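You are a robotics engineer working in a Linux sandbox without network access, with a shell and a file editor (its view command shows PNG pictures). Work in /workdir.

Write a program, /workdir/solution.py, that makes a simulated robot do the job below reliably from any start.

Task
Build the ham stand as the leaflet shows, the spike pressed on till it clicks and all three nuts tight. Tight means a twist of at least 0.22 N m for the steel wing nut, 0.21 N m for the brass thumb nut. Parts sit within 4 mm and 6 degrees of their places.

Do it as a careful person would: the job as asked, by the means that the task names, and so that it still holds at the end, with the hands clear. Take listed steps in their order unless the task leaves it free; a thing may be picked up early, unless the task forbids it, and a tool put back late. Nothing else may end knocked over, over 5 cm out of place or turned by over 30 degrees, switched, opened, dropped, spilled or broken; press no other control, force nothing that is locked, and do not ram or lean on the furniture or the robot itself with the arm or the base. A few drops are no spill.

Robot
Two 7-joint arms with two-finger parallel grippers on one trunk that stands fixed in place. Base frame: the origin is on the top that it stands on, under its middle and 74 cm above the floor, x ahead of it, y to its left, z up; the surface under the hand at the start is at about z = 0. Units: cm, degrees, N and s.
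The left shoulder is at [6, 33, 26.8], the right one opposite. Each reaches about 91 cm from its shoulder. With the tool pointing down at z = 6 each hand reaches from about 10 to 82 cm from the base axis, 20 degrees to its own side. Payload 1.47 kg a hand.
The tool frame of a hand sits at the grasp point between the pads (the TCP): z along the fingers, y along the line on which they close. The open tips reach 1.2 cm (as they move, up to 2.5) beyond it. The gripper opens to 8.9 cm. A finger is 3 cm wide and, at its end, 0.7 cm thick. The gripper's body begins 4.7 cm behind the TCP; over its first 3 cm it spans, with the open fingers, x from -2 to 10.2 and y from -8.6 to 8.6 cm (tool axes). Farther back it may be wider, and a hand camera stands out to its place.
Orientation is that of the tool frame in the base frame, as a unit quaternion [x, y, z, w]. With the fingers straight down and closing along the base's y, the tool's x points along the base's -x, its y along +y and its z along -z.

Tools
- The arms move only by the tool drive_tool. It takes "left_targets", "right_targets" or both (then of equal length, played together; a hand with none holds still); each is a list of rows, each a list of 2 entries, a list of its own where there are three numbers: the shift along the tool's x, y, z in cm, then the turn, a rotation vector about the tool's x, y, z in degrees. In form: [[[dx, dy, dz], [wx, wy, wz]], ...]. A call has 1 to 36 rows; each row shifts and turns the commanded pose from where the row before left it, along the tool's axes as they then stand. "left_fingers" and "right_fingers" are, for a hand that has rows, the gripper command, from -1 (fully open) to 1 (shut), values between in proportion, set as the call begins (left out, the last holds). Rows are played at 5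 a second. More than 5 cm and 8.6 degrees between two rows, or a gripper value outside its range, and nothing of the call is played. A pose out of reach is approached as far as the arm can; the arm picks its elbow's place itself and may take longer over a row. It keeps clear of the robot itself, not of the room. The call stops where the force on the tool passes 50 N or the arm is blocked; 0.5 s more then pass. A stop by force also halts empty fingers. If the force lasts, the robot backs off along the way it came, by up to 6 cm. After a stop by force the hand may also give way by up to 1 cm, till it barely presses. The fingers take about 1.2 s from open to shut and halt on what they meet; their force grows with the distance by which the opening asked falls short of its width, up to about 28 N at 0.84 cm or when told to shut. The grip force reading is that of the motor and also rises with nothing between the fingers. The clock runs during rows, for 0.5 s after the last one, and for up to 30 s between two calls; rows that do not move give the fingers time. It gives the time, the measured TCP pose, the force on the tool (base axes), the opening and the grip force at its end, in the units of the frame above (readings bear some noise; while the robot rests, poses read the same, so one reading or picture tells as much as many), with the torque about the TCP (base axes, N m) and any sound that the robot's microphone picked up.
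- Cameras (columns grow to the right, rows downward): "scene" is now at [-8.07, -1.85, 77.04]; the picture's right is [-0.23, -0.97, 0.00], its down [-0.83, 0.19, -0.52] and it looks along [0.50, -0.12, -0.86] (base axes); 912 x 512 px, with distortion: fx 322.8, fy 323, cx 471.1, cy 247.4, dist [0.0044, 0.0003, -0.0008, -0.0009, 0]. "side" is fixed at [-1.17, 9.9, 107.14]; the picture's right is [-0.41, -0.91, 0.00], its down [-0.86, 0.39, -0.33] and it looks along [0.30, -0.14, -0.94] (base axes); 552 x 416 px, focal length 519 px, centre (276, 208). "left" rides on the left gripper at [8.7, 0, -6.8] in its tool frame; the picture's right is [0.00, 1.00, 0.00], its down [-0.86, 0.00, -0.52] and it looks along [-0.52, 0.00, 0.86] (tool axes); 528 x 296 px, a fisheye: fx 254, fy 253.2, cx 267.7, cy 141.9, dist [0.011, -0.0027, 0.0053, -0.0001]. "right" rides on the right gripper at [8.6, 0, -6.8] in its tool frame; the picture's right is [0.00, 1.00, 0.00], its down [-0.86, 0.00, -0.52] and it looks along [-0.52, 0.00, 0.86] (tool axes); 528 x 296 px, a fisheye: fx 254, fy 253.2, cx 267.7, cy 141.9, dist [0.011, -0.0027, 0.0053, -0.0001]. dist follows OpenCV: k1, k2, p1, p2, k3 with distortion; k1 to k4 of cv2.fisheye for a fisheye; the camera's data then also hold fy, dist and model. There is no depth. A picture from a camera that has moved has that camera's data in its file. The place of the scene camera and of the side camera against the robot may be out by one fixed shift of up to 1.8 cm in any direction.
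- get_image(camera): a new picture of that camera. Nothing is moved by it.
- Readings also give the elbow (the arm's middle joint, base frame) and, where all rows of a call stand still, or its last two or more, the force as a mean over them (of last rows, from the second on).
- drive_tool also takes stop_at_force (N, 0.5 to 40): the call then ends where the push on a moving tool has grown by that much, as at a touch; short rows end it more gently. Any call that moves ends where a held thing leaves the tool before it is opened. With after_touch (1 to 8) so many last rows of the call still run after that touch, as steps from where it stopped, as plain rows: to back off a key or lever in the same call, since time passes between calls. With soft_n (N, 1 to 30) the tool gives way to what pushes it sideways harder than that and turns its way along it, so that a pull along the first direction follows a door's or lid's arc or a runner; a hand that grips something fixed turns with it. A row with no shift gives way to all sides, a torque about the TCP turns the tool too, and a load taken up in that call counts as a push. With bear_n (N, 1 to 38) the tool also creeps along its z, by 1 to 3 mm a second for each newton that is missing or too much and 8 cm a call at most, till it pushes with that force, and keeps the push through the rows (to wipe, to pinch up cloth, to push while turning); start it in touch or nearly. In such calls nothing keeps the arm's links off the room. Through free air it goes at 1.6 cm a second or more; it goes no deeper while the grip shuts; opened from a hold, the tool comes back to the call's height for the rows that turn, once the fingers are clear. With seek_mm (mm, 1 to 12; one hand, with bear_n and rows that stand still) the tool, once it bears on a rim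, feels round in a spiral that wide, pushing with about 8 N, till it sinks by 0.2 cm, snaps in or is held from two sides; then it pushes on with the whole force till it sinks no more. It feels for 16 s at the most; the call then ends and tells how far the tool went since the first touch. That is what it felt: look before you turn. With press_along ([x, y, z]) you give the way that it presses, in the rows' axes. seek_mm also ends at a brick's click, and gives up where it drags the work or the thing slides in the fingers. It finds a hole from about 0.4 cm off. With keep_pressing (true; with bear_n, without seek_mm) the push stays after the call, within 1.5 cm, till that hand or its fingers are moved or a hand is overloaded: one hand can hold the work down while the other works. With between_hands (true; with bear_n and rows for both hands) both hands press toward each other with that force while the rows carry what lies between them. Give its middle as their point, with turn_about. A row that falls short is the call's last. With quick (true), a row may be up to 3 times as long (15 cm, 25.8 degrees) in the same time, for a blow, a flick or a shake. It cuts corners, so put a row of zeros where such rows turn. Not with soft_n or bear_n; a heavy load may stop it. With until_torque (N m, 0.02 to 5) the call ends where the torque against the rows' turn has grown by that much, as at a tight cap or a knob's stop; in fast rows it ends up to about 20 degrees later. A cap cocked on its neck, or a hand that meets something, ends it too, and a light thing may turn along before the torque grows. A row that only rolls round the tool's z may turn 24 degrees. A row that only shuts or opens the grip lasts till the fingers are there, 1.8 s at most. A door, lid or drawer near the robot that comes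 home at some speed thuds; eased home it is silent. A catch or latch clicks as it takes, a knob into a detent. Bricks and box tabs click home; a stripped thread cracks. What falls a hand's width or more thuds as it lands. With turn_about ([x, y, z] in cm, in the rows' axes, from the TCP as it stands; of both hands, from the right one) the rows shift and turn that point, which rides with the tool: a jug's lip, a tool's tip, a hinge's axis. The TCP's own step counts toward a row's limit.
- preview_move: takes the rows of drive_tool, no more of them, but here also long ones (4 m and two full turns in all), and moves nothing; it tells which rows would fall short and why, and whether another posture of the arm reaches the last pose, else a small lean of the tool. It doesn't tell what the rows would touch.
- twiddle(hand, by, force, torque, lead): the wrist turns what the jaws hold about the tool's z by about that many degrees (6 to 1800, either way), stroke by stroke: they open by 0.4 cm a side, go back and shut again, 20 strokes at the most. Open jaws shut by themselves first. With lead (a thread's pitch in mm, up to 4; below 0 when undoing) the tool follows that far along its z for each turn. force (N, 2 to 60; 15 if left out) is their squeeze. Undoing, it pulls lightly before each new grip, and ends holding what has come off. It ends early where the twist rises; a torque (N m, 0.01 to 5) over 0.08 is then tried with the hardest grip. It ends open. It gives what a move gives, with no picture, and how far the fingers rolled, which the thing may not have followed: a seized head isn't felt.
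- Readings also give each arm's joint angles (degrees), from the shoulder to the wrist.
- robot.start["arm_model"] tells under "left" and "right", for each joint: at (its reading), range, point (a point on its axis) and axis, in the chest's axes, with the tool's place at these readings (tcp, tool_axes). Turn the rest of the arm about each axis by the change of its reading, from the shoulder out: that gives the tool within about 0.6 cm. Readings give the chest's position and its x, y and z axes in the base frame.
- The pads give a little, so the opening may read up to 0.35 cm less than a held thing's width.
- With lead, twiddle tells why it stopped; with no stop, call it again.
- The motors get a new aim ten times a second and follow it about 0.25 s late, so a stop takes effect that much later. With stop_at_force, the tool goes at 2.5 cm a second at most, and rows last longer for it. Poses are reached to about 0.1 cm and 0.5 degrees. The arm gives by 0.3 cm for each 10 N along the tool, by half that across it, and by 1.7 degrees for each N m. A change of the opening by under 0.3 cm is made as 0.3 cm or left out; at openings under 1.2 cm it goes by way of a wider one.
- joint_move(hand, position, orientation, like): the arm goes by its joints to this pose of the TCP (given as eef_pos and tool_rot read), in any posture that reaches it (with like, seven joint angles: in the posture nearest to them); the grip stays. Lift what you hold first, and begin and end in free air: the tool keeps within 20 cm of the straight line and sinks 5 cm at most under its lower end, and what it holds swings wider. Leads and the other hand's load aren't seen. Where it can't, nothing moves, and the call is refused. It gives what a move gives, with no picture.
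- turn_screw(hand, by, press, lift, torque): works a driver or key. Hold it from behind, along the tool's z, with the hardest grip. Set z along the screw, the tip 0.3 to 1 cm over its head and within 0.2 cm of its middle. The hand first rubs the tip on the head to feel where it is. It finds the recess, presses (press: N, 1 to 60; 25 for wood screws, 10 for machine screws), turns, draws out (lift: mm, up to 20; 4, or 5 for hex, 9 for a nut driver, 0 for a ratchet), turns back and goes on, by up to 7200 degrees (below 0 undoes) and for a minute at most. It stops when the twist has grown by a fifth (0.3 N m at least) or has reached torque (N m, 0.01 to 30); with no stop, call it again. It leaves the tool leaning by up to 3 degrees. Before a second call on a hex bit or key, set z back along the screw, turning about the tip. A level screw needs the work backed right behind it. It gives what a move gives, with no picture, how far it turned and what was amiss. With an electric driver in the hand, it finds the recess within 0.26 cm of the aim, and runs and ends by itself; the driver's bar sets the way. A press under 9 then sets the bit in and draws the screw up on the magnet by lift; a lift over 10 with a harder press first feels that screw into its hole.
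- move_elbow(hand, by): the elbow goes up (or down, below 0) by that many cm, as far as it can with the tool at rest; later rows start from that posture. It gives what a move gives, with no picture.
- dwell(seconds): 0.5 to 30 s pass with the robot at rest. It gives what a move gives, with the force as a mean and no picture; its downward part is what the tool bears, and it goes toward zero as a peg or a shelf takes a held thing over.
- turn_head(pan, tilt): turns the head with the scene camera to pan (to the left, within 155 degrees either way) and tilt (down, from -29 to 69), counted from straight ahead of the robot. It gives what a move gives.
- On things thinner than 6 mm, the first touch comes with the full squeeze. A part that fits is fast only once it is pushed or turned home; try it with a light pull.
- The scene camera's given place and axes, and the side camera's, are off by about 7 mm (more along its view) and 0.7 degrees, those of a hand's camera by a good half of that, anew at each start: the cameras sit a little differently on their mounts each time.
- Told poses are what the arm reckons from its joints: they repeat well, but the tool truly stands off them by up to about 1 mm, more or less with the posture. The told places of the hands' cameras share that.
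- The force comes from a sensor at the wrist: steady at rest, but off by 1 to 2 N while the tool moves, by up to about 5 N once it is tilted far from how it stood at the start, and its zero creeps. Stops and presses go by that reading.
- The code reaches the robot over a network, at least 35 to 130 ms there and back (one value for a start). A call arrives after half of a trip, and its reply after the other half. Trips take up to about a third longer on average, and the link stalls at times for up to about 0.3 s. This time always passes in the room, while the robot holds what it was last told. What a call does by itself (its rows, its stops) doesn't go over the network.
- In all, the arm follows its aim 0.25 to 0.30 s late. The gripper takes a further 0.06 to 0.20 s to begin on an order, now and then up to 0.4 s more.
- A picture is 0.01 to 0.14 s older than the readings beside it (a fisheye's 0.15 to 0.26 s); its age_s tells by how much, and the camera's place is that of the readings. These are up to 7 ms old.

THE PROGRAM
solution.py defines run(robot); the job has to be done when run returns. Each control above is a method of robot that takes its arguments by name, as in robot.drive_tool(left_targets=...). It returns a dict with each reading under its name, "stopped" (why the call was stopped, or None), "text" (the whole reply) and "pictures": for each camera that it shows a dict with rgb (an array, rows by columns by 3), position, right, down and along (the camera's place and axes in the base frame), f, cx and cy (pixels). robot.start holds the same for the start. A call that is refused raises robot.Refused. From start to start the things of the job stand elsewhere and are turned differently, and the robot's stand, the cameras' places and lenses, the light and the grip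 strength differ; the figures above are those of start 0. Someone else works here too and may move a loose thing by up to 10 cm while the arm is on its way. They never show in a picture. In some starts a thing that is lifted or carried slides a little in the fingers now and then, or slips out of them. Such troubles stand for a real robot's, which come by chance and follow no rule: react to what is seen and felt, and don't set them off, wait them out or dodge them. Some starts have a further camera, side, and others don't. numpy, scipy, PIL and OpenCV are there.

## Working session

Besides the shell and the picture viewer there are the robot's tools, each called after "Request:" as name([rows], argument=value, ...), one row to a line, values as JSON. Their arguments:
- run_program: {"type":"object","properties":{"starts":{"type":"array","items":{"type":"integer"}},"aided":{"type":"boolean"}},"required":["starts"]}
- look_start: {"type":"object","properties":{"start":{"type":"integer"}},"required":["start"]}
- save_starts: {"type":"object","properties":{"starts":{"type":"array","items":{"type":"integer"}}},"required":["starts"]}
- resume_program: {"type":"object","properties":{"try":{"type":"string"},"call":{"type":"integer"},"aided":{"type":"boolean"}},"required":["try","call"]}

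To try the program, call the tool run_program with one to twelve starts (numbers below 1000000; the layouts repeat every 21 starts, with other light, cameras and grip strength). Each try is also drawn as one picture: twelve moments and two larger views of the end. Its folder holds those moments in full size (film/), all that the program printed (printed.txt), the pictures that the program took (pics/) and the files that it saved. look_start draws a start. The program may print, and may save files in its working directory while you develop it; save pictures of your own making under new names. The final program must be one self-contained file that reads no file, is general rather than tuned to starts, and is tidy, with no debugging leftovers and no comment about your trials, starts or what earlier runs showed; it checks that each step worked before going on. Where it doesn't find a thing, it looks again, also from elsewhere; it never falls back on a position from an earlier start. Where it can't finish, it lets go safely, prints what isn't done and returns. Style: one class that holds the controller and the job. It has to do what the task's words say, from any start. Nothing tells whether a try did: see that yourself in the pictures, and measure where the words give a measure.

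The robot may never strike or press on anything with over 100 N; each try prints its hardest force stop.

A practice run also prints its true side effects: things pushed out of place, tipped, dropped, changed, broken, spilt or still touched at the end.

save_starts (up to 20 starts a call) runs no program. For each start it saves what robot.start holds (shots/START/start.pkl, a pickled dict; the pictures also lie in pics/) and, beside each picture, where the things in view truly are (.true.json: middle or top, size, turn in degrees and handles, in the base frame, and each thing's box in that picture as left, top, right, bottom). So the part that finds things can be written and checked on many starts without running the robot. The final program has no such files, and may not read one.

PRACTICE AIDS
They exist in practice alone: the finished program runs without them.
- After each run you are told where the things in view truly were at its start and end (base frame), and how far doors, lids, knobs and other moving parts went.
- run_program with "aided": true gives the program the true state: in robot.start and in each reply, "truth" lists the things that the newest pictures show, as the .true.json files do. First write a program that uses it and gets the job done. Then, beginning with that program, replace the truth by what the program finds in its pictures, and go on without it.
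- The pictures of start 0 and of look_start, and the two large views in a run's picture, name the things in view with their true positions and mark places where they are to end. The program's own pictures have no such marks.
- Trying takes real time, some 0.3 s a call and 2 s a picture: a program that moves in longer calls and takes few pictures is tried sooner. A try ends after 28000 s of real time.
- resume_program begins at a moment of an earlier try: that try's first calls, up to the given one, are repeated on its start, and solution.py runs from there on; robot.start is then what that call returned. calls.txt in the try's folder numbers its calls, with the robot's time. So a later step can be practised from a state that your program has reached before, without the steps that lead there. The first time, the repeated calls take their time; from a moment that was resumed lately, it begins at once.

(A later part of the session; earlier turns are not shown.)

```bash
cd /workdir; cat src/c_parts.py
```

```text
# The parts. Each has its origin under its middle, as it stands in the finished ham stand.
BOARD_TOP = 3.1
STUDS = (-16.5, -9.2)
RODS = (-4.3, 4.3)
MORTISE = 12.5


def holds(point, axis, width, cost=0.0):
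    """The tool's poses in a part's frame that shut the fingers on a point, and their costs."""
    axis = unit(axis)
    forward = unit(np.cross(axis, Z + 1e-6 * Y))
    tools, costs = [], []
    for side in (1, -1):
        square = pose(point, np.c_[side * forward, side * axis, np.cross(forward, axis)])
        for angle in range(0, 360, 5):
            for depth, shallow in ((1.5, 0), (1.0, 0.3), (0.6, 0.7), (0.35, 1.5)):
                for aside in (0, 0.5, -0.5, 1, -1):
                    tools.append(square @ turn(Y, angle) @ shift(aside, 0, depth - fingertip(width)))
                    costs.append(cost + shallow + 1.2 * abs(aside))
    return Record(tools=np.array(tools), costs=np.array(costs), width=width)


def toppled(model, weight, ups):
    """For each direction of a model that is let go pointing up: the one that ends up on top."""
    arms = model.corners - weight
    for step in np.geomspace(0.08, 0.0005, 300):
        lowest = arms[(ups @ arms.T).argmin(axis=1)]
        ups = unit(ups + step * unit(lowest - ups * (lowest * ups).sum(axis=1, keepdims=True)))
    return ups


def on_table(model, turned):
    """The pose with this turn in which a model touches the table, its middle over the origin."""
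    turned = pose(axes=turned[:3, :3])
    x, y, _ = carry(turned, model.middle[None])[0]
    return shift(-x, -y, -carry(turned, model.corners)[:, 2].min()) @ turned


def stances(model, weight):
    """Ways to let a part go on the table: the tilt in which it comes to rest, a cost, the pose."""
    found = []
    for axis in (X, Y):
        poses = [on_table(model, turn(axis, angle)) for angle in range(0, 360, 5)]
        ups = np.array([at[2, :3] for at in poses])
        rests = toppled(model, weight, ups)
        tipping = np.degrees(np.arccos(np.clip((ups * rests).sum(axis=1), -1, 1)))
        for k, at in enumerate(poses):
            near = rests[(k + np.array([-2, 2])) % len(poses)]
            if tipping[k] < 1 or (near @ rests[k]).min() > 0.9:
                found.append((tilt(rests[k]), tipping[k] / 8, at))
    return found


def settled(part, at):
    """Where a part comes to rest when it is let go at this pose on the table."""
    corners = carry(at, part.shape.corners)
    foot = corners[corners[:, 2] < corners[:, 2].min() + 0.05].mean(axis=0)
    up = at[:3, :3] @ toppled(part.shape, part.weight, at[None, 2, :3])[0]
    at = pose(foot) @ upended(up) @ pose(-foot) @ at
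    return shift(z=-carry(at, part.shape.corners)[:, 2].min()) @ at


def kind(name, colour, model, weight=None, turns=1, ups=(Z,), grips=(), entry=0.0, pitch=0.0):
    """A sort of part: its look, its centre of weight, its symmetry, and how it can be gripped.

    It looks the same in so many turns about z, and is laid out with the first of the ups on top.
    A grip is a point, the line on which the fingers close there, the width, and a cost. It meets
    what takes it at the height entry over its seat.
    """
    return Record(name=name, colour=colour, shape=model, weight=weight, round=turns > 10,
                  rests=[on_table(model, upended(up)) for up in ups], entry=entry, pitch=pitch,
                  grips=[holds(*grip) for grip in grips],
                  stances=stances(model, weight) if grips else [],
                  symmetries=np.array([turn(Z, 360 * k / turns) for k in range(turns)]))


def holes(radius, z, places):
    return [(circle(radius, z, x, y), Z) for x, y in places]


def mirrored(outline, axis, ends):
    return [slab([(side * y, z) for y, z in outline], axis, ends) for side in (1, -1)]


def tub(foot, rim, inside, floor):
    """The floor and the four walls between two rounded rectangles and a plain one inside."""
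    walls = [solid([*np.roll(foot, -2 - 5 * k, axis=0)[:6], *np.roll(rim, -2 - 5 * k, axis=0)[:6],
                    *np.roll(inside, -k, axis=0)[:2]]) for k in range(4)]
    return walls + [solid([foot, foot + floor * Z])]


ROD_PLACES = [(0, y) for y in RODS]
BOARD = kind("board", "wood", shape(
    [box(xs, (-7.5, 7.5), (0.32, BOARD_TOP)) for xs in ((-21, -5.75), (3.35, 21))]
    + [box((-5.75, 3.35), ys, (0.32, top))
       for ys, top in (((-7.5, -2.85), BOARD_TOP), ((-2.85, 2.85), 1.1), ((2.85, 7.5), BOARD_TOP))]
    + [box((-18, 18), (-5, 5), (0, 0.32), True)]
    + [lathe([(0.37, BOARD_TOP), (0.37, 4.2), (0.3, 4.4)], True, x, sides=12) for x in STUDS],
    [(rectangle(x, length, width, BOARD_TOP), Z) for x, length, width in (
        (MORTISE, 2.88, 6.88), (MORTISE - 4.24, 4.06, 1.66), (MORTISE + 4.24, 4.06, 1.66))], 0.3))
LEAFLET = kind("leaflet", "pale", shape(
    [slab([(-9.65, 0.1), (5.35, 26.5), (5.55, 26.4), (-9.4, 0)], 0, (-21, 21)),
     box((-21, 21), (-9.65, 9.65), (0, 0.2)),
     slab([(-9.4, 0), (3.0, 22.0), (9.65, 0)], 0, (-0.2, 0.2), True)], spacing=0.6))
CRADLE = kind("cradle", "black", shape(
    [box((-5.64, 5.64), (-2.19, 2.19), (0, 0.38))]
    + mirrored([(1.8, 0.37), (5.8, 4.58), (6.19, 4.2), (2.19, 0.0)], 0, (-5.64, -0.68)),
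    holes(0.465, 0.38, [(-3.15, 0), (4.15, 0)])), (-1.9, 0, 1.5), entry=1.3,
    grips=[((-3.16, side * 4.1, 2.4), X, 4.96) for side in (1, -1)] + [((2, 0, 0.19), Y, 4.38, 3)])
SPIKE = kind("spike", "steel", shape(
    [lathe([(0.8, 0), (0.8, 1.45), (0.14, 3.2)])], [(circle(0.41, 0), -Z)]), (0, 0, 1.22),
    turns=12, ups=(X, Z, (0.94, 0, -0.35)), entry=0.9,
    grips=[((0, 0, 0.95), Y, 1.6), ((0, 0, 1.6), Z, 3.2, 3)]
    + [((0, -side * 0.33, 1.6), (0, side, 1.73), 3.24, 5) for side in (1, -1)])
THUMB_NUT = kind("brass thumb nut", "brass", shape(
    [lathe([(1.61, 0.6), (1.61, 1.8)], sides=10), lathe([(0.88, 0), (0.88, 0.6)])],
    holes(0.4, 1.8, [(0, 0)])), (0, 0, 1.08), turns=10, ups=(Z, -Z, Y), entry=0.9, pitch=0.125,
    grips=[((0, 0, 1.3), Y, 3.06), ((0, 0, 0.8), Y, 3.06, 1)])
CUP = kind("drip cup", "red", shape(
    tub(rectangle(0, 8.4, 5.04, 0, 0.65), rectangle(0, 8.96, 5.34, 3.25, 0.65),
        rectangle(0, 8.2, 4.6, 3.25), 0.28), blunt=True), (0, 0, 1.22),
    turns=2, ups=(Z, -Z, Y), entry=2.0,
    grips=[((0, 0, 2.9), Y, 5.5), ((0, 0, 1.2), Y, 5.4, 2), ((2.5, 0, 1.7), Y, 5.45, 3),
           ((0, 2.2, 1.69), Z, 3.38, 3)])
UPRIGHT = kind("upright", "wood", shape(
    [box((-1.4, 1.4), (-3.4, 3.4), (0, 1.8)),
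     slab([(-4.15, 1.8), (4.15, 1.8), (5.6, 16.7), (-5.6, 16.7)], 0, (-1.39, 1.39))]
    + [lathe(profile, True, y=y, sides=12) for y in RODS for profile in (
        [(0.36, 16.7), (0.36, 22.45)], [(0.4, 22.45), (0.4, 24.1), (0.28, 24.3)])], spacing=0.3),
    (0, 0, 10.4), turns=2, ups=(Z, X), entry=1.8,
    grips=[((0, 0, 15.7), X, 2.8), ((0, 3.7, 11.5), X, 2.8, 4)])
FOOT = shift(-1.4) @ turn(X, 90)  # its z is the edge that the lying upright is raised about
ROD_GRIPS = [holds((0, y, 21.5), Y, 0.72) for y in RODS]
BRACE = kind("brace", "brown", shape(
    [slab([(-1.98, 1.5), (-1.76, 0), (1.76, 0), (1.98, 1.5)], 1, (-0.78, 0.78)),
     slab([(-2.79, 1.5), (-2.72, 9.1), (-1.6, 9.1), (2.77, 2.9), (2.57, 1.5)], 1,
          (-0.78, 0.78))]), (-0.52, 0, 3.85), ups=(Z, Y, -Y), entry=1.5,
    grips=[((-0.5, 0, 5.4), Y, 1.6), ((1.3, 0, 3.6), Y, 1.6), ((-1.2, 0, 3.2), Y, 1.6, 2),
           ((0, 0, 2.9), X, 5.56, 3)])
SADDLE = kind("saddle", "brown", shape(
    [box((-1.69, 1.69), (-5.78, 5.78), (0, 1.19))]
    + mirrored([(0.35, 1.19), (3.0, 1.19), (3.0, 2.98), (2.5, 2.98)], 0, (-1.69, 1.69)),
    holes(0.47, 1.19, ROD_PLACES)), (0, 0, 0.97), turns=2, ups=(Z, X, -Z), entry=7.6,
    grips=[((0, 0, 0.9), X, 3.4), ((0, 0, 2.5), Y, 6.0, 4)])
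SPACER = kind("spacer", "steel", shape(
    [lathe([(0.9, 0), (0.9, 4.4)])], holes(0.425, 4.4, [(0, 0)]) + [(circle(0.425, 0), -Z)]),
    (0, 0, 2.2), turns=12, ups=(Z, X), entry=6.4,
    grips=[((0, 0, 3.3), Y, 1.8), ((0, 0, 2.2), Z, 4.4, 5)])
BAR = kind("clamp bar", "steel", shape(
    [box((-1.41, 1.41), (-5.8, 5.8), (0.73, 1.5)), box((-1.1, 1.1), (-2.7, 2.7), (0, 0.73), True)],
    holes(0.455, 1.5, ROD_PLACES)), (0, 0, 1.08), turns=2, ups=(Z, -Z), entry=2.0,
    grips=[((0, 0, 1.1), X, 2.8), ((0, 0, 0.6), X, 2.8, 4), ((0.6, 0, 0.75), Z, 1.5, 4)])
WING_NUT = kind("wing nut", "steel", shape(
    [lathe([(0.86, 0), (0.86, 1.31)])]
    + mirrored([(0.7, 0.31), (1.52, 0.65), (2.09, 1.53), (1.89, 2.39), (1.27, 2.26), (0.7, 1.31)],
               0, (-0.2, 0.2)),
    holes(0.42, 1.31, [(0, 0)]) + [(circle(0.43, 0), -Z)], 0.15), (0, 0, 0.89),
    turns=2, ups=(X, Z), entry=1.2, pitch=0.125,
    grips=[((0, 0, 0.9), X, 1.72), ((0, 0, 1.53), Y, 4.18)]
    + [((0, side * 0.4, 1.3), (0, side, 1), 3.64, 4) for side in (1, -1)])

# The leaflet's steps: the part, the part that takes it, and its seat in that one's frame.
STEPS = [
    (CRADLE, BOARD, shift(-13.35, 0, BOARD_TOP)),
    (SPIKE, BOARD, shift(STUDS[0], 0, BOARD_TOP + 0.4)),
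    (THUMB_NUT, BOARD, shift(STUDS[1], 0, BOARD_TOP + 0.4)),
    (CUP, BOARD, shift(-1.2, 0, BOARD_TOP - CUP.entry)),
    (UPRIGHT, BOARD, shift(MORTISE, 0, BOARD_TOP - UPRIGHT.entry)),
    (BRACE, BOARD, shift(MORTISE - 4.24, 0, BOARD_TOP - BRACE.entry) @ turn(Z, 180)),
    (BRACE, BOARD, shift(MORTISE + 4.24, 0, BOARD_TOP - BRACE.entry)),
    (SADDLE, UPRIGHT, shift(z=16.76)),
    *[(SPACER, UPRIGHT, shift(0, y, 18.0)) for y in RODS],
    (BAR, UPRIGHT, shift(z=21.67)),
    *[(WING_NUT, UPRIGHT, shift(0, y, 23.17)) for y in RODS]]
```

```bash
cd /workdir; cat src/c2_pictures.py src/c3_head.py src/d_arm.py
```

```text
# Each material's ranges of warmth, greenness and lightness: logarithms against the blue table.
MATERIALS = {
    "table": ((-0.25, 0.16), (-0.07, 0.07), (-0.8, 0.4)),
    "wood": ((0.7, 1.4), (-0.055, 0.07), (-0.8, 1.0)),
    "brown": ((0.56, 1.4), (-0.2, -0.05), (-1.8, -0.15)),
    "red": ((0.7, 3.0), (-1.5, -0.22), (-2.0, 0.5)),
    "brass": ((0.7, 3.0), (0.075, 1.0), (-1.2, 1.0)),
    "black": ((0.27, 0.56), (-0.12, 0.03), (-2.0, -0.22)),
    "steel": ((0.17, 0.62), (-0.1, 0.04), (0.13, 2.0)),
    "pale": ((0.3, 1.5), (-0.3, 0.2), (-1.0, 2.0))}


def material_maps(rgb):
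    """For each material, how surely each pixel shows it, from 0 to 1."""
    logs = np.log(cv2.GaussianBlur(rgb.astype(np.float32), (0, 0), 0.7) + 6)
    blueness = np.where(logs[..., 1] > np.log(45), logs[..., 2] - logs[..., 0], -1)
    table = np.median(logs[blueness >= np.percentile(blueness, 98) - 0.15], axis=0)
    red, green, blue = np.moveaxis(logs - table, 2, 0)
    features = (red - blue, green - (red + blue) / 2, (red + green + blue) / 3)
    return {name: np.prod([np.clip(0.5 + np.minimum(value - low, high - value) / blur, 0, 1)
                           for value, (low, high), blur in zip(features, ranges, (0.14, 0.04, 0.2))],
                          axis=0) for name, ranges in MATERIALS.items()}


def pixels(lens, points):
    """Where points of a fisheye camera's own frame lie in its picture."""
    off_axis = np.hypot(points[..., 0], points[..., 1]) + 1e-9
    angle = np.arctan2(off_axis, points[..., 2])
    scale = angle * np.polyval([*lens["dist"][::-1], 1], angle ** 2) / off_axis
    return points[..., :2] * scale[..., None] * (lens["f"], lens["fy"]) + (lens["cx"], lens["cy"])


def sight_lines(lens, places):
    """The directions, in a fisheye camera's own frame, that pixels look along."""
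    flat = (places - (lens["cx"], lens["cy"])) / (lens["f"], lens["fy"])
    angle = radius = np.linalg.norm(flat, axis=-1, keepdims=True)
    for _ in range(4):
        angle = radius / np.polyval([*lens["dist"][::-1], 1], angle ** 2)
    return np.concatenate([unit(flat) * np.sin(angle), np.cos(angle)], axis=-1)


def sample(image, places, smooth=cv2.INTER_LINEAR):
    """The image at a table of pixel places; zero beyond its border."""
    return cv2.remap(image, places.astype(np.float32), None, smooth)


def nearest_edges(image, places, across, window):
    """How far across its line each place lies from the picture's edge there, and how clear it is."""
    steps = np.arange(-window - 1.5, window + 1.6, 0.5)
    lines = places[:, None] + steps[:, None] * across[:, None]
    along = across[:, None, ::-1] * (0.8, -0.8)
    profile = sum(sample(image, lines + k * along, cv2.INTER_CUBIC) for k in (-1, 0, 1)) / 3
    slope = np.linalg.norm(profile[:, 3:] - profile[:, :-3], axis=2) / 1.5
    steps = (steps[4:-1] + steps[1:-4]) / 2
    before, here, after = slope[:, :-2], slope[:, 1:-1], slope[:, 2:]
    merit = here * ((here >= before) & (here > after)) * np.exp(-(steps / window) ** 2 / 0.72)
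    best = np.arange(len(places)), merit.argmax(axis=1)
    fraction = 0.25 * (before - after) / np.minimum(before - 2 * here + after, -1e-6)
    return (steps[best[1]] + np.clip(fraction[best], -0.5, 0.5),
            np.clip((here[best] - 3) / 12, 0, 1) * (merit[best] > 0))


class HamStand:
    """Finds the parts with the hands' cameras and builds the stand, step by step.

    A thing has a pose (where it is or was last; sure, if it has been seen there). While it is held
    it has a hand and a grip, its pose in the tool frame. Once mounted it has a host and a seat,
    its pose in the host's frame. Whatever goes amiss raises a RuntimeError and is tried again.
    """

    def __init__(self, robot):
        self.robot = robot
        self.readings = dict(robot.start)
        self.arms = {hand: self.read_arm(hand) for hand in HANDS}
        self.mounts = {hand: np.eye(4) for hand in HANDS}
        self.calibrated = set()
        self.grippers, self.barred = {}, []
        self.settled, self.parking, self.clicked = True, False, False
        self.table = Record(pose=np.eye(4), half=np.array([150, 150]))
        self.things = [Record(kind=kind, shape=kind.shape, pose=None, sure=False, hand=None,
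                              grip=None, anchor=None, plan=None, host=None, seat=None, done=False)
                       for kind in [BOARD, LEAFLET] + [step[0] for step in STEPS]]
        self.board = self.things[0]
    # ------------------------------------------------------------------ readings

    def call(self, control, **arguments):
        reply = getattr(self.robot, control)(**arguments)
        self.readings.update(reply)
        self.settled = control == "dwell"
        self.clicked |= "heard: snap" in reply["text"]
        for hand in filter(self.load, HANDS):
            if self.is_empty(hand):
                thing = self.load(hand)
                thing.pose = pose(self.held_pose(thing)[:3, 3] * (1, 1, 0)) @ thing.kind.rests[0]
                self.debug("DROP", thing.kind.name, self.held_pose(thing)[:3, 3])  # DBG
                thing.hand = None
                self.lose(thing, "has left the fingers")
        return reply

    def tool(self, hand):
        return pose(self.readings[hand + "_eef_pos"],
                    Rotation.from_quat(self.readings[hand + "_tool_rot"]).as_matrix())

    def joints(self, hand):
        return np.array(self.readings[hand + "_joint angles"], float)

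    def width(self, hand):
        return self.readings[hand + "_width"]

    def is_empty(self, hand):
        return self.width(hand) < 0.2 or self.readings[hand + "_grip_force"] < 8

    def force(self, hand):
        return np.array(self.readings[hand + "_ft_force"], float)

    def rest(self, seconds=0.5):
        return self.call("dwell", seconds=seconds)

    # ---------------------------------------------------------------- kinematics

    def read_arm(self, hand):
        """The arm's joint axes, tool and collision balls with all joints at zero."""
        model = self.robot.start["arm_model"][hand]
        chain = pose(self.readings["chest position"], np.array(self.readings["chest axes"]).T)
        points, axes = [], []
        for angle, point, axis in zip(model["at"], np.array(model["point"]), model["axis"]):
            points.append(carry(chain, point[None])[0])
            axes.append(chain[:3, :3] @ unit(axis))
            chain = chain @ pose(point) @ turn(axis, -angle) @ pose(-point)
        tool = chain @ pose(model["tcp"], np.array(model["tool_axes"]).T)
        mirror = (1, 1 if hand == "right" else -1, 1)
        return Record(points=np.array(points), axes=np.array(axes), tool=tool,
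                      limits=np.array(model["range"]).T, shoulder=points[0],
                      link=np.r_[ARM_BALLS[:, 0], [7] * len(HAND_BALLS)].astype(int),
                      balls=np.vstack([points[0] + ARM_BALLS[:, 1:4] * mirror,
                                       carry(tool, HAND_BALLS[:, :3])]),
                      radii=np.r_[ARM_BALLS[:, 4], HAND_BALLS[:, 3]])

    def links(self, hand, joints):
        """For each row of joint angles, how the base and the seven links are moved."""
        arm = self.arms[hand]
        joints = np.radians(np.atleast_2d(joints))
        frames = np.tile(np.eye(4), (8, len(joints), 1, 1))
        for k, (point, axis) in enumerate(zip(arm.points, arm.axes)):
            step = frames[0].copy()
            step[:, :3, :3] = Rotation.from_rotvec(joints[:, k, None] * axis).as_matrix()
            step[:, :3, 3] = point - step[:, :3, :3] @ point
            frames[k + 1] = frames[k] @ step
        return frames

    def tool_at(self, hand, joints):
        return self.links(hand, joints)[7] @ self.arms[hand].tool

    def balls(self, hand, joints):
        arm = self.arms[hand]
        frames = self.links(hand, joints)[arm.link]
        return np.einsum("bnij,bj->nbi", frames[..., :3, :], np.c_[arm.balls, arm.link * 0 + 1])

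    def solve(self, hand, goals, seeds, rounds=25):
        """Joint angles for tool poses, with each seed's third joint kept; NaN where it fails."""
        arm, free = self.arms[hand], [0, 1, 3, 4, 5, 6]
        joints = np.array(seeds, float)
        busy = np.arange(len(joints))
        for _ in range(rounds):
            frames = self.links(hand, joints[busy])
            tools = frames[7] @ arm.tool
            twist = goals[busy, :3, :3] @ tools[:, :3, :3].transpose(0, 2, 1)
            error = np.c_[(goals[busy, :3, 3] - tools[:, :3, 3]) / 30,
                          Rotation.from_matrix(twist).as_rotvec()]
            axes = np.einsum("knij,kj->nki", frames[free][..., :3, :3], arm.axes[free])
            points = np.einsum("knij,kj->nki", frames[free][..., :3, :],
                               np.c_[arm.points[free], np.ones(6)])
            slopes = np.dstack([np.cross(axes, tools[:, None, :3, 3] - points) / 30, axes])
            step = np.linalg.solve(slopes @ slopes.transpose(0, 2, 1) + 1e-3 * np.eye(6),
                                   slopes @ error[..., None])[..., 0]
            step /= np.maximum(1, np.abs(step).max(axis=1, keepdims=True) / 0.5)
            joints[np.ix_(busy, free)] += np.degrees(step)
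            busy = busy[np.linalg.norm(error, axis=1) > 1e-3]
            if not len(busy):
                break
        joints[busy] = np.nan
        middle = arm.limits.mean(axis=0)
        return (joints - middle + 180) % 360 - 180 + middle

    def seeds(self, hand, goals, swivel, flipped):
        """Elbow-up postures that point at the goals; a flipped wrist reaches nearer to the base."""
        arm = self.arms[hand]
        towards = goals[:, :3, 3] - 22 * goals[:, :3, 2] - arm.shoulder
        heading = np.degrees(np.arctan2(towards[:, 1], towards[:, 0])) * arm.axes[0, 2]
        wrist = (150 * np.sign(swivel), -50) if flipped else (0, 65)
        seeds = np.tile([0, 5, swivel, 110, *wrist, 0.0], (len(goals), 1))
        seeds[:, 0] = heading - swivel
        twist = self.tool_at(hand, seeds)[:, :3, :3].transpose(0, 2, 1) @ goals[:, :3, :3]
        roll = np.arctan2(twist[:, 1, 0] - twist[:, 0, 1], twist[:, 0, 0] + twist[:, 1, 1])
        seeds[:, 6] = np.degrees(roll) * np.sign(arm.axes[6] @ arm.tool[:3, 2])
        return seeds

    # ----------------------------------------------------------------- clearance

    def own_room(self, hand, joints):
        """Least distance of the arm from itself, the trunk and the other arm's column."""
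        arm, other = self.arms[hand], self.arms[self.other(hand)]
        balls = self.balls(hand, joints)
        inner, outer, links = arm.link <= 2, arm.link >= 5, slice(len(ARM_BALLS) + 1)
        gaps = (np.linalg.norm(balls[:, inner, None] - balls[:, None, outer], axis=3)
                - arm.radii[inner, None] - arm.radii[outer])
        column = np.linalg.norm((other.balls - other.shoulder)[:, :2], axis=1) < 1.5
        fixed = np.vstack([TRUNK_BALLS[2:], np.c_[other.balls[column], other.radii[column]]])
        return np.min([gaps.min(axis=(1, 2)), self.pillar_room(self.tool_at(hand, joints)),
                       self.ball_gap(balls[:, links], arm.radii[links], fixed)], axis=0)

    def pillar_room(self, tools):
        """How far the gripper, open or shut, keeps from the feet and columns of the robot."""
        outline = np.vstack([self.hand_shape(OPEN).probes[::2], self.hand_shape(OPEN).corners,
                             self.hand_shape(1.8, fingers).corners])
        pillars = [(0, 0, 0, 4.2, 5), (-2, 0, -0.1, 3.4, 80)]
        for x, y, _ in (arm.shoulder for arm in self.arms.values()):
            pillars += [(x + 1.3, y, 0, 5.4, 6), (x, y, 0, 5.2, 30)]
        room = np.full(len(tools), 8.0)
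        for x, y, slant, radius, top in pillars:
            near = np.linalg.norm(tools[:, :2, 3] - (x, y), axis=1) < 28
            xs, ys, zs = np.moveaxis(carry(tools[near], outline), 2, 0)
            gaps = np.maximum(np.hypot(xs - x - slant * zs, ys - y) - radius, zs - top - 1)
            room[near] = np.minimum(room[near], gaps.min(axis=1) - GUARD)
        return room

    @staticmethod
    def ball_gap(balls, radii, others):
        distances = np.linalg.norm(balls[:, :, None] - others[:, :3], axis=3)
        return (distances - radii[:, None] - others[:, 3]).min(axis=(1, 2))

    def arms_gap(self, hand, joints, other_joints):
        """Least distance between the two arms, with room for the other's fingers."""
        other = self.other(hand)
        others = np.vstack([np.c_[self.balls(other, other_joints)[0], self.arms[other].radii],
                            np.r_[self.tool_at(other, other_joints)[0, :3, 3], 6.0]])
        balls = np.hstack([self.balls(hand, joints), self.tool_at(hand, joints)[:, None, :3, 3]])
        return self.ball_gap(balls, np.r_[self.arms[hand].radii, 3.0], others)

    def obstacles(self, but=()):
        return [thing for thing in self.things if thing.pose is not None
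                and thing.hand is None and not any(thing is skipped for skipped in but)]

    def arm_room(self, hand, joints, but=()):
        """Least distance of the arm's links from the table and the things on it."""
        arm = self.arms[hand]
        moving = (arm.link > 1) & (arm.link < 7)
        balls, radii = self.balls(hand, joints)[:, moving], arm.radii[moving]
        gaps = balls[..., 2] - radii
        for thing in self.obstacles(but):
            local = carry(inverse(thing.pose), balls)
            near = np.linalg.norm(local - thing.shape.middle, axis=2) < thing.shape.radius + 12
            depth = np.max([depth_in(body, local[near]) for body in thing.shape.solids], axis=0)
            gaps[near] = np.minimum(gaps[near], -depth - (radii * near)[near])
        return gaps.min(axis=1)

    def room(self, model, poses, things, enough=4.0):
        """Least distance of a model, at each of its poses, from the things."""
        gaps = np.full(len(poses), float(enough))
        for thing in things:
            local = inverse(thing.pose) @ poses
            middles = carry(local, model.middle[None])[:, 0]
            near = np.flatnonzero(np.linalg.norm(middles - thing.shape.middle, axis=1)
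                                  < model.radius + thing.shape.radius + enough)
            for moved, still, frames in ((model, thing.shape, local[near]),
                                         (thing.shape, model, inverse(local[near]))):
                points = carry(frames, moved.probes)
                low, high = still.corners.min(axis=0), still.corners.max(axis=0)
                row, column = np.nonzero(((points > low - enough) & (points < high + enough))
                                         .all(axis=2))
                depth = np.max([depth_in(body, points[row, column]) for body in still.solids],
                               axis=0)
                np.minimum.at(gaps, near[row], -depth)
        return gaps

    @staticmethod
    def height(model, poses):
        """Least distance of a model, at each of its poses, from the table."""
        return carry(poses, model.corners)[..., 2].min(axis=-1)

    def postures(self, hand, courses, but=()):
        """For each course of tool poses, the best posture at its first pose and what it costs.

        The cost is infinite where the arm cannot follow the course.
        """
        courses = np.asarray(courses)
        low, high = self.arms[hand].limits
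        spare = np.array([15, 12, 15, 3, 12, 12, 12])
        shoulder = np.r_[self.arms[self.other(hand)].shoulder + 5 * Z, 16.0][None]
        best, costs = np.zeros((len(courses), 7)), np.full(len(courses), np.inf)
        for swivel, flipped in SWIVELS:
            rows = np.flatnonzero(costs > 1 + abs(swivel) / 60 + 3 * flipped)
            if not len(rows):
                break
            joints = self.seeds(hand, courses[rows, 0], swivel, flipped)
            cost = np.zeros(len(rows))
            for k in range(courses.shape[1]):
                solved = self.solve(hand, courses[rows, k], joints)
                good = ((solved > low + spare) & (solved < high - spare)).all(axis=1)
                if k:
                    good &= (np.abs(solved - joints) < 75).all(axis=1)
                first = (first if k else solved)[good]
                rows, joints, cost = rows[good], solved[good], cost[good]
                if not len(rows):
                    break
                room = np.minimum(self.own_room(hand, joints), self.arm_room(hand, joints, but))
                slack = (np.minimum(joints - low, high - joints) - spare).min(axis=1)
                crowding = -self.ball_gap(self.balls(hand, joints), self.arms[hand].radii, shoulder)
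                cost = np.maximum(cost, np.where(room < 0.3, np.inf, np.clip(5 - room, 0, 5) ** 2 / 5
                                                 + np.clip(crowding, 0, None) / 2
                                                 + np.clip(25 - slack, 0, 25) / 12))
            cost += abs(swivel) / 60 + 3 * flipped
            better = cost < costs[rows]
            best[rows[better]], costs[rows[better]] = first[better], cost[better]
        return best, costs

    # -------------------------------------------------------------------- motion

    @staticmethod
    def other(hand):
        return HANDS[1 - HANDS.index(hand)]

    def load(self, hand):
        return next((thing for thing in self.things if thing.hand == hand), None)

    def hand_shape(self, width, build=gripper):
        key = round(width * 10), build
        if key not in self.grippers:
            self.grippers[key] = build(key[0] / 10)
        return self.grippers[key]

    def gaps(self, hand, postures, berth=BERTH):
        """For each posture, by how much it keeps the distances that a way through free air needs."""
        tools, things, load = self.tool_at(hand, postures), self.obstacles(), self.load(hand)
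        model = self.hand_shape(self.width(hand))
        gaps = [self.own_room(hand, postures) - 0.5,
                self.arms_gap(hand, postures, self.joints(self.other(hand))) - 0.5,
                self.arm_room(hand, postures) - berth]
        for model, poses in [(model, tools)] + ([(load.shape, tools @ load.grip)] if load else []):
            gaps += [self.room(model, poses, things) - berth, self.height(model, poses) - berth]
        return np.array(gaps)

    def way_is_clear(self, hand, start, end, berth):
        """Near its ends, the way between two postures may be as tight as the ends themselves."""
        way = np.linspace(start, end, int(np.abs(end - start).max() / 2) + 3)
        gaps = self.gaps(hand, way, berth)
        ease = np.clip(1.3 - np.abs(way - way[[0, -1], None]).max(axis=2) / 12, 0, 1)
        allowance = np.clip(0.3 - gaps[:, [0, -1], None], 0, None) * ease
        return (gaps + allowance.max(axis=1)).min() > 0

    def raised(self, hand, joints, berth):
        """Postures with the tool drawn back or lifted and, higher up, also made upright."""
        tool = self.tool_at(hand, joints)[0]
        upright = pose(tool[:3, 3]) @ upended(-tool[:3, 2]) @ pose(axes=tool[:3, :3])
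        inward = unit((self.arms[hand].shoulder - tool[:3, 3]) * (1, 1, 0))
        goals = [goal for by in (5, 10, 16) for goal in (shift(z=by) @ tool, tool @ shift(z=-by))]
        goals += [pose(back * inward + Z * max(level - tool[2, 3], 0)) @ start
                  for start in (tool, upright) for level in (24, 38, 52) for back in (0, 12, -10)]
        solved = self.solve(hand, np.array(goals), np.tile(joints, (len(goals), 1)))
        low, high = self.arms[hand].limits
        good = ((solved > low + 3) & (solved < high - 3) & (np.abs(solved - joints) < 100))
        solved = np.vstack([joints, np.unique(solved[good.all(axis=1)].round(1), axis=0)])
        gaps = self.gaps(hand, solved, berth)
        return solved[(gaps > np.minimum(gaps[:, :1] - 0.2, 0)).all(axis=0)]

    def route(self, hand, goal, berth):
        """The shortest clear chain of postures to the goal, by way of raised ones if need be."""
        start = self.joints(hand)
        high = [np.r_[joints[0] + joints[2], PARKED[1:6], joints[6]] for joints in (start, goal)]
        stops = np.vstack([self.raised(hand, start, berth), high,
                           self.raised(hand, goal, berth)[::-1]])
        changes = np.abs(stops[:, None] - stops)
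        costs = changes.max(axis=2) + 0.2 * changes.sum(axis=2) + 40
        cleared = set()
        for _ in range(90):
            _, before = dijkstra(costs, indices=0, return_predecessors=True)
            chain = [len(stops) - 1]
            while chain[0] > 0:
                chain.insert(0, before[chain[0]])
            if chain[0] < 0:
                break
            for leg in set(zip(chain, chain[1:])) - cleared:
                if not self.way_is_clear(hand, *stops[list(leg)], berth):
                    costs[leg] = costs[leg[::-1]] = np.inf
                    break
                cleared.add(leg)
            else:
                return list(stops[chain[1:]])
        return []

    def travel(self, hand, goal):
        """Takes the arm to a posture by its joints, the other arm giving way."""
        self.make_way(hand, goal)
        route = (self.route(hand, goal, BERTH) or self.route(hand, goal, BERTH / 2)
                 or self.route(hand, goal, BERTH / 4))
        if not route:
            self.debug("NOROUTE", hand, goal.tolist())  # DBG
            raise RuntimeError(f"no clear way for the {hand} arm")
        for end in route:
            start = self.joints(hand)
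            change = np.abs(end - start)
            legs = int(max(change[:6].max() / 70, change[6] / 170)) + (change.max() > 0.5)
            for joints in np.linspace(start, end, legs + 1)[1:]:
                self.swing(hand, joints)

    def swing(self, hand, joints):
        """Moves the joints; where the arm is too close to itself for that, the tool leads it off."""
        tool, start = self.tool_at(hand, joints)[0], self.joints(hand)
        try:
            stopped = self.call("joint_move", hand=hand, position=tool[:3, 3].tolist(),
                                orientation=Rotation.from_matrix(tool[:3, :3]).as_quat().tolist(),
                                like=joints.tolist())["stopped"]
        except self.robot.Refused:
            share = min(1, 20 / np.abs(joints - start).max())
            self.move(hand, self.tool_at(hand, start + share * (joints - start))[0], 1.0,
                      stop_at_force=10)
            stopped = "it found no way" if gap_between(self.tool(hand), tool)[0] > 0.5 else None
        if stopped:
            raise RuntimeError(f"the {hand} arm was stopped: {stopped}")

    def make_way(self, hand, goal):
        """Parks the other arm, turned away, if it stands near the way to this posture."""
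        other = self.other(hand)
        way = np.linspace(self.joints(hand), goal, 12)
        now = self.joints(other)
        if self.parking or self.arms_gap(hand, way, now).min() > 9:
            return
        parks = [np.r_[heading, PARKED[1:6]] for heading in (-70, -40, -100, -10)]
        parks += [np.r_[shoulder, 10, -45 - shoulder, 95, 0, 95] for shoulder in (50, 85, 115)]
        park = max((np.r_[joints, np.clip(now[6], -90, 90)] for joints in parks), key=lambda joints:
                   min(self.arms_gap(hand, way, joints).min(), 12) - np.abs(joints - now).max() / 100)
        self.parking = True
        try:
            self.travel(other, park)
        finally:
            self.parking = False

    def rows(self, hand, goal, step):
        """The rows that drive the tool straight to a pose, in the whole mm that the arm takes."""
        start = self.tool(hand)
        distance, angle = gap_between(start, goal)
        count = int(max(distance / step, angle / 8)) + 1
        way = np.round(goal[:3, 3] - start[:3, 3], 1) / count
        spin = turn_between(start, goal) / count * (angle > FINEST_TURN)
        rows, axes = [], start[:3, :3]
        for _ in range(count):
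            rows.append([(axes.T @ way).tolist(), spin.tolist()])
            axes = axes @ Rotation.from_rotvec(spin, degrees=True).as_matrix()
        return rows

    def approach(self, hand, posture, tool):
        """Goes to a posture from which the tool can drive on to a pose; else that pose is barred."""
        self.barred.append((hand, tool))
        self.travel(hand, posture)
        preview = self.robot.preview_move(**{hand + "_targets": self.rows(hand, tool, 2.0)})
        if "fall short" in preview["text"]:
            raise RuntimeError(f"the {hand} hand cannot reach in there")
        self.barred.pop()

    def move(self, hand, goal, step=3.0, **options):
        """Drives the tool straight to a pose; tells whether the call was stopped."""
        rows = self.rows(hand, goal, step)
        for first in range(0, len(rows), 36):
            if self.drive(hand, rows[first:first + 36], **options):
                return True
        return False

    def drive(self, hand, rows, **options):
        return self.call("drive_tool", **{hand + "_targets": rows}, **options)["stopped"]

    def lift(self, hand, by, step=1.0, **options):
        return self.move(hand, shift(z=by) @ self.tool(hand), step, **options)

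    def set_opening(self, hand, width):
        self.drive(hand, [STILL], **{hand + "_fingers": max(1 - 2 * width / OPEN, -1.0)})
```

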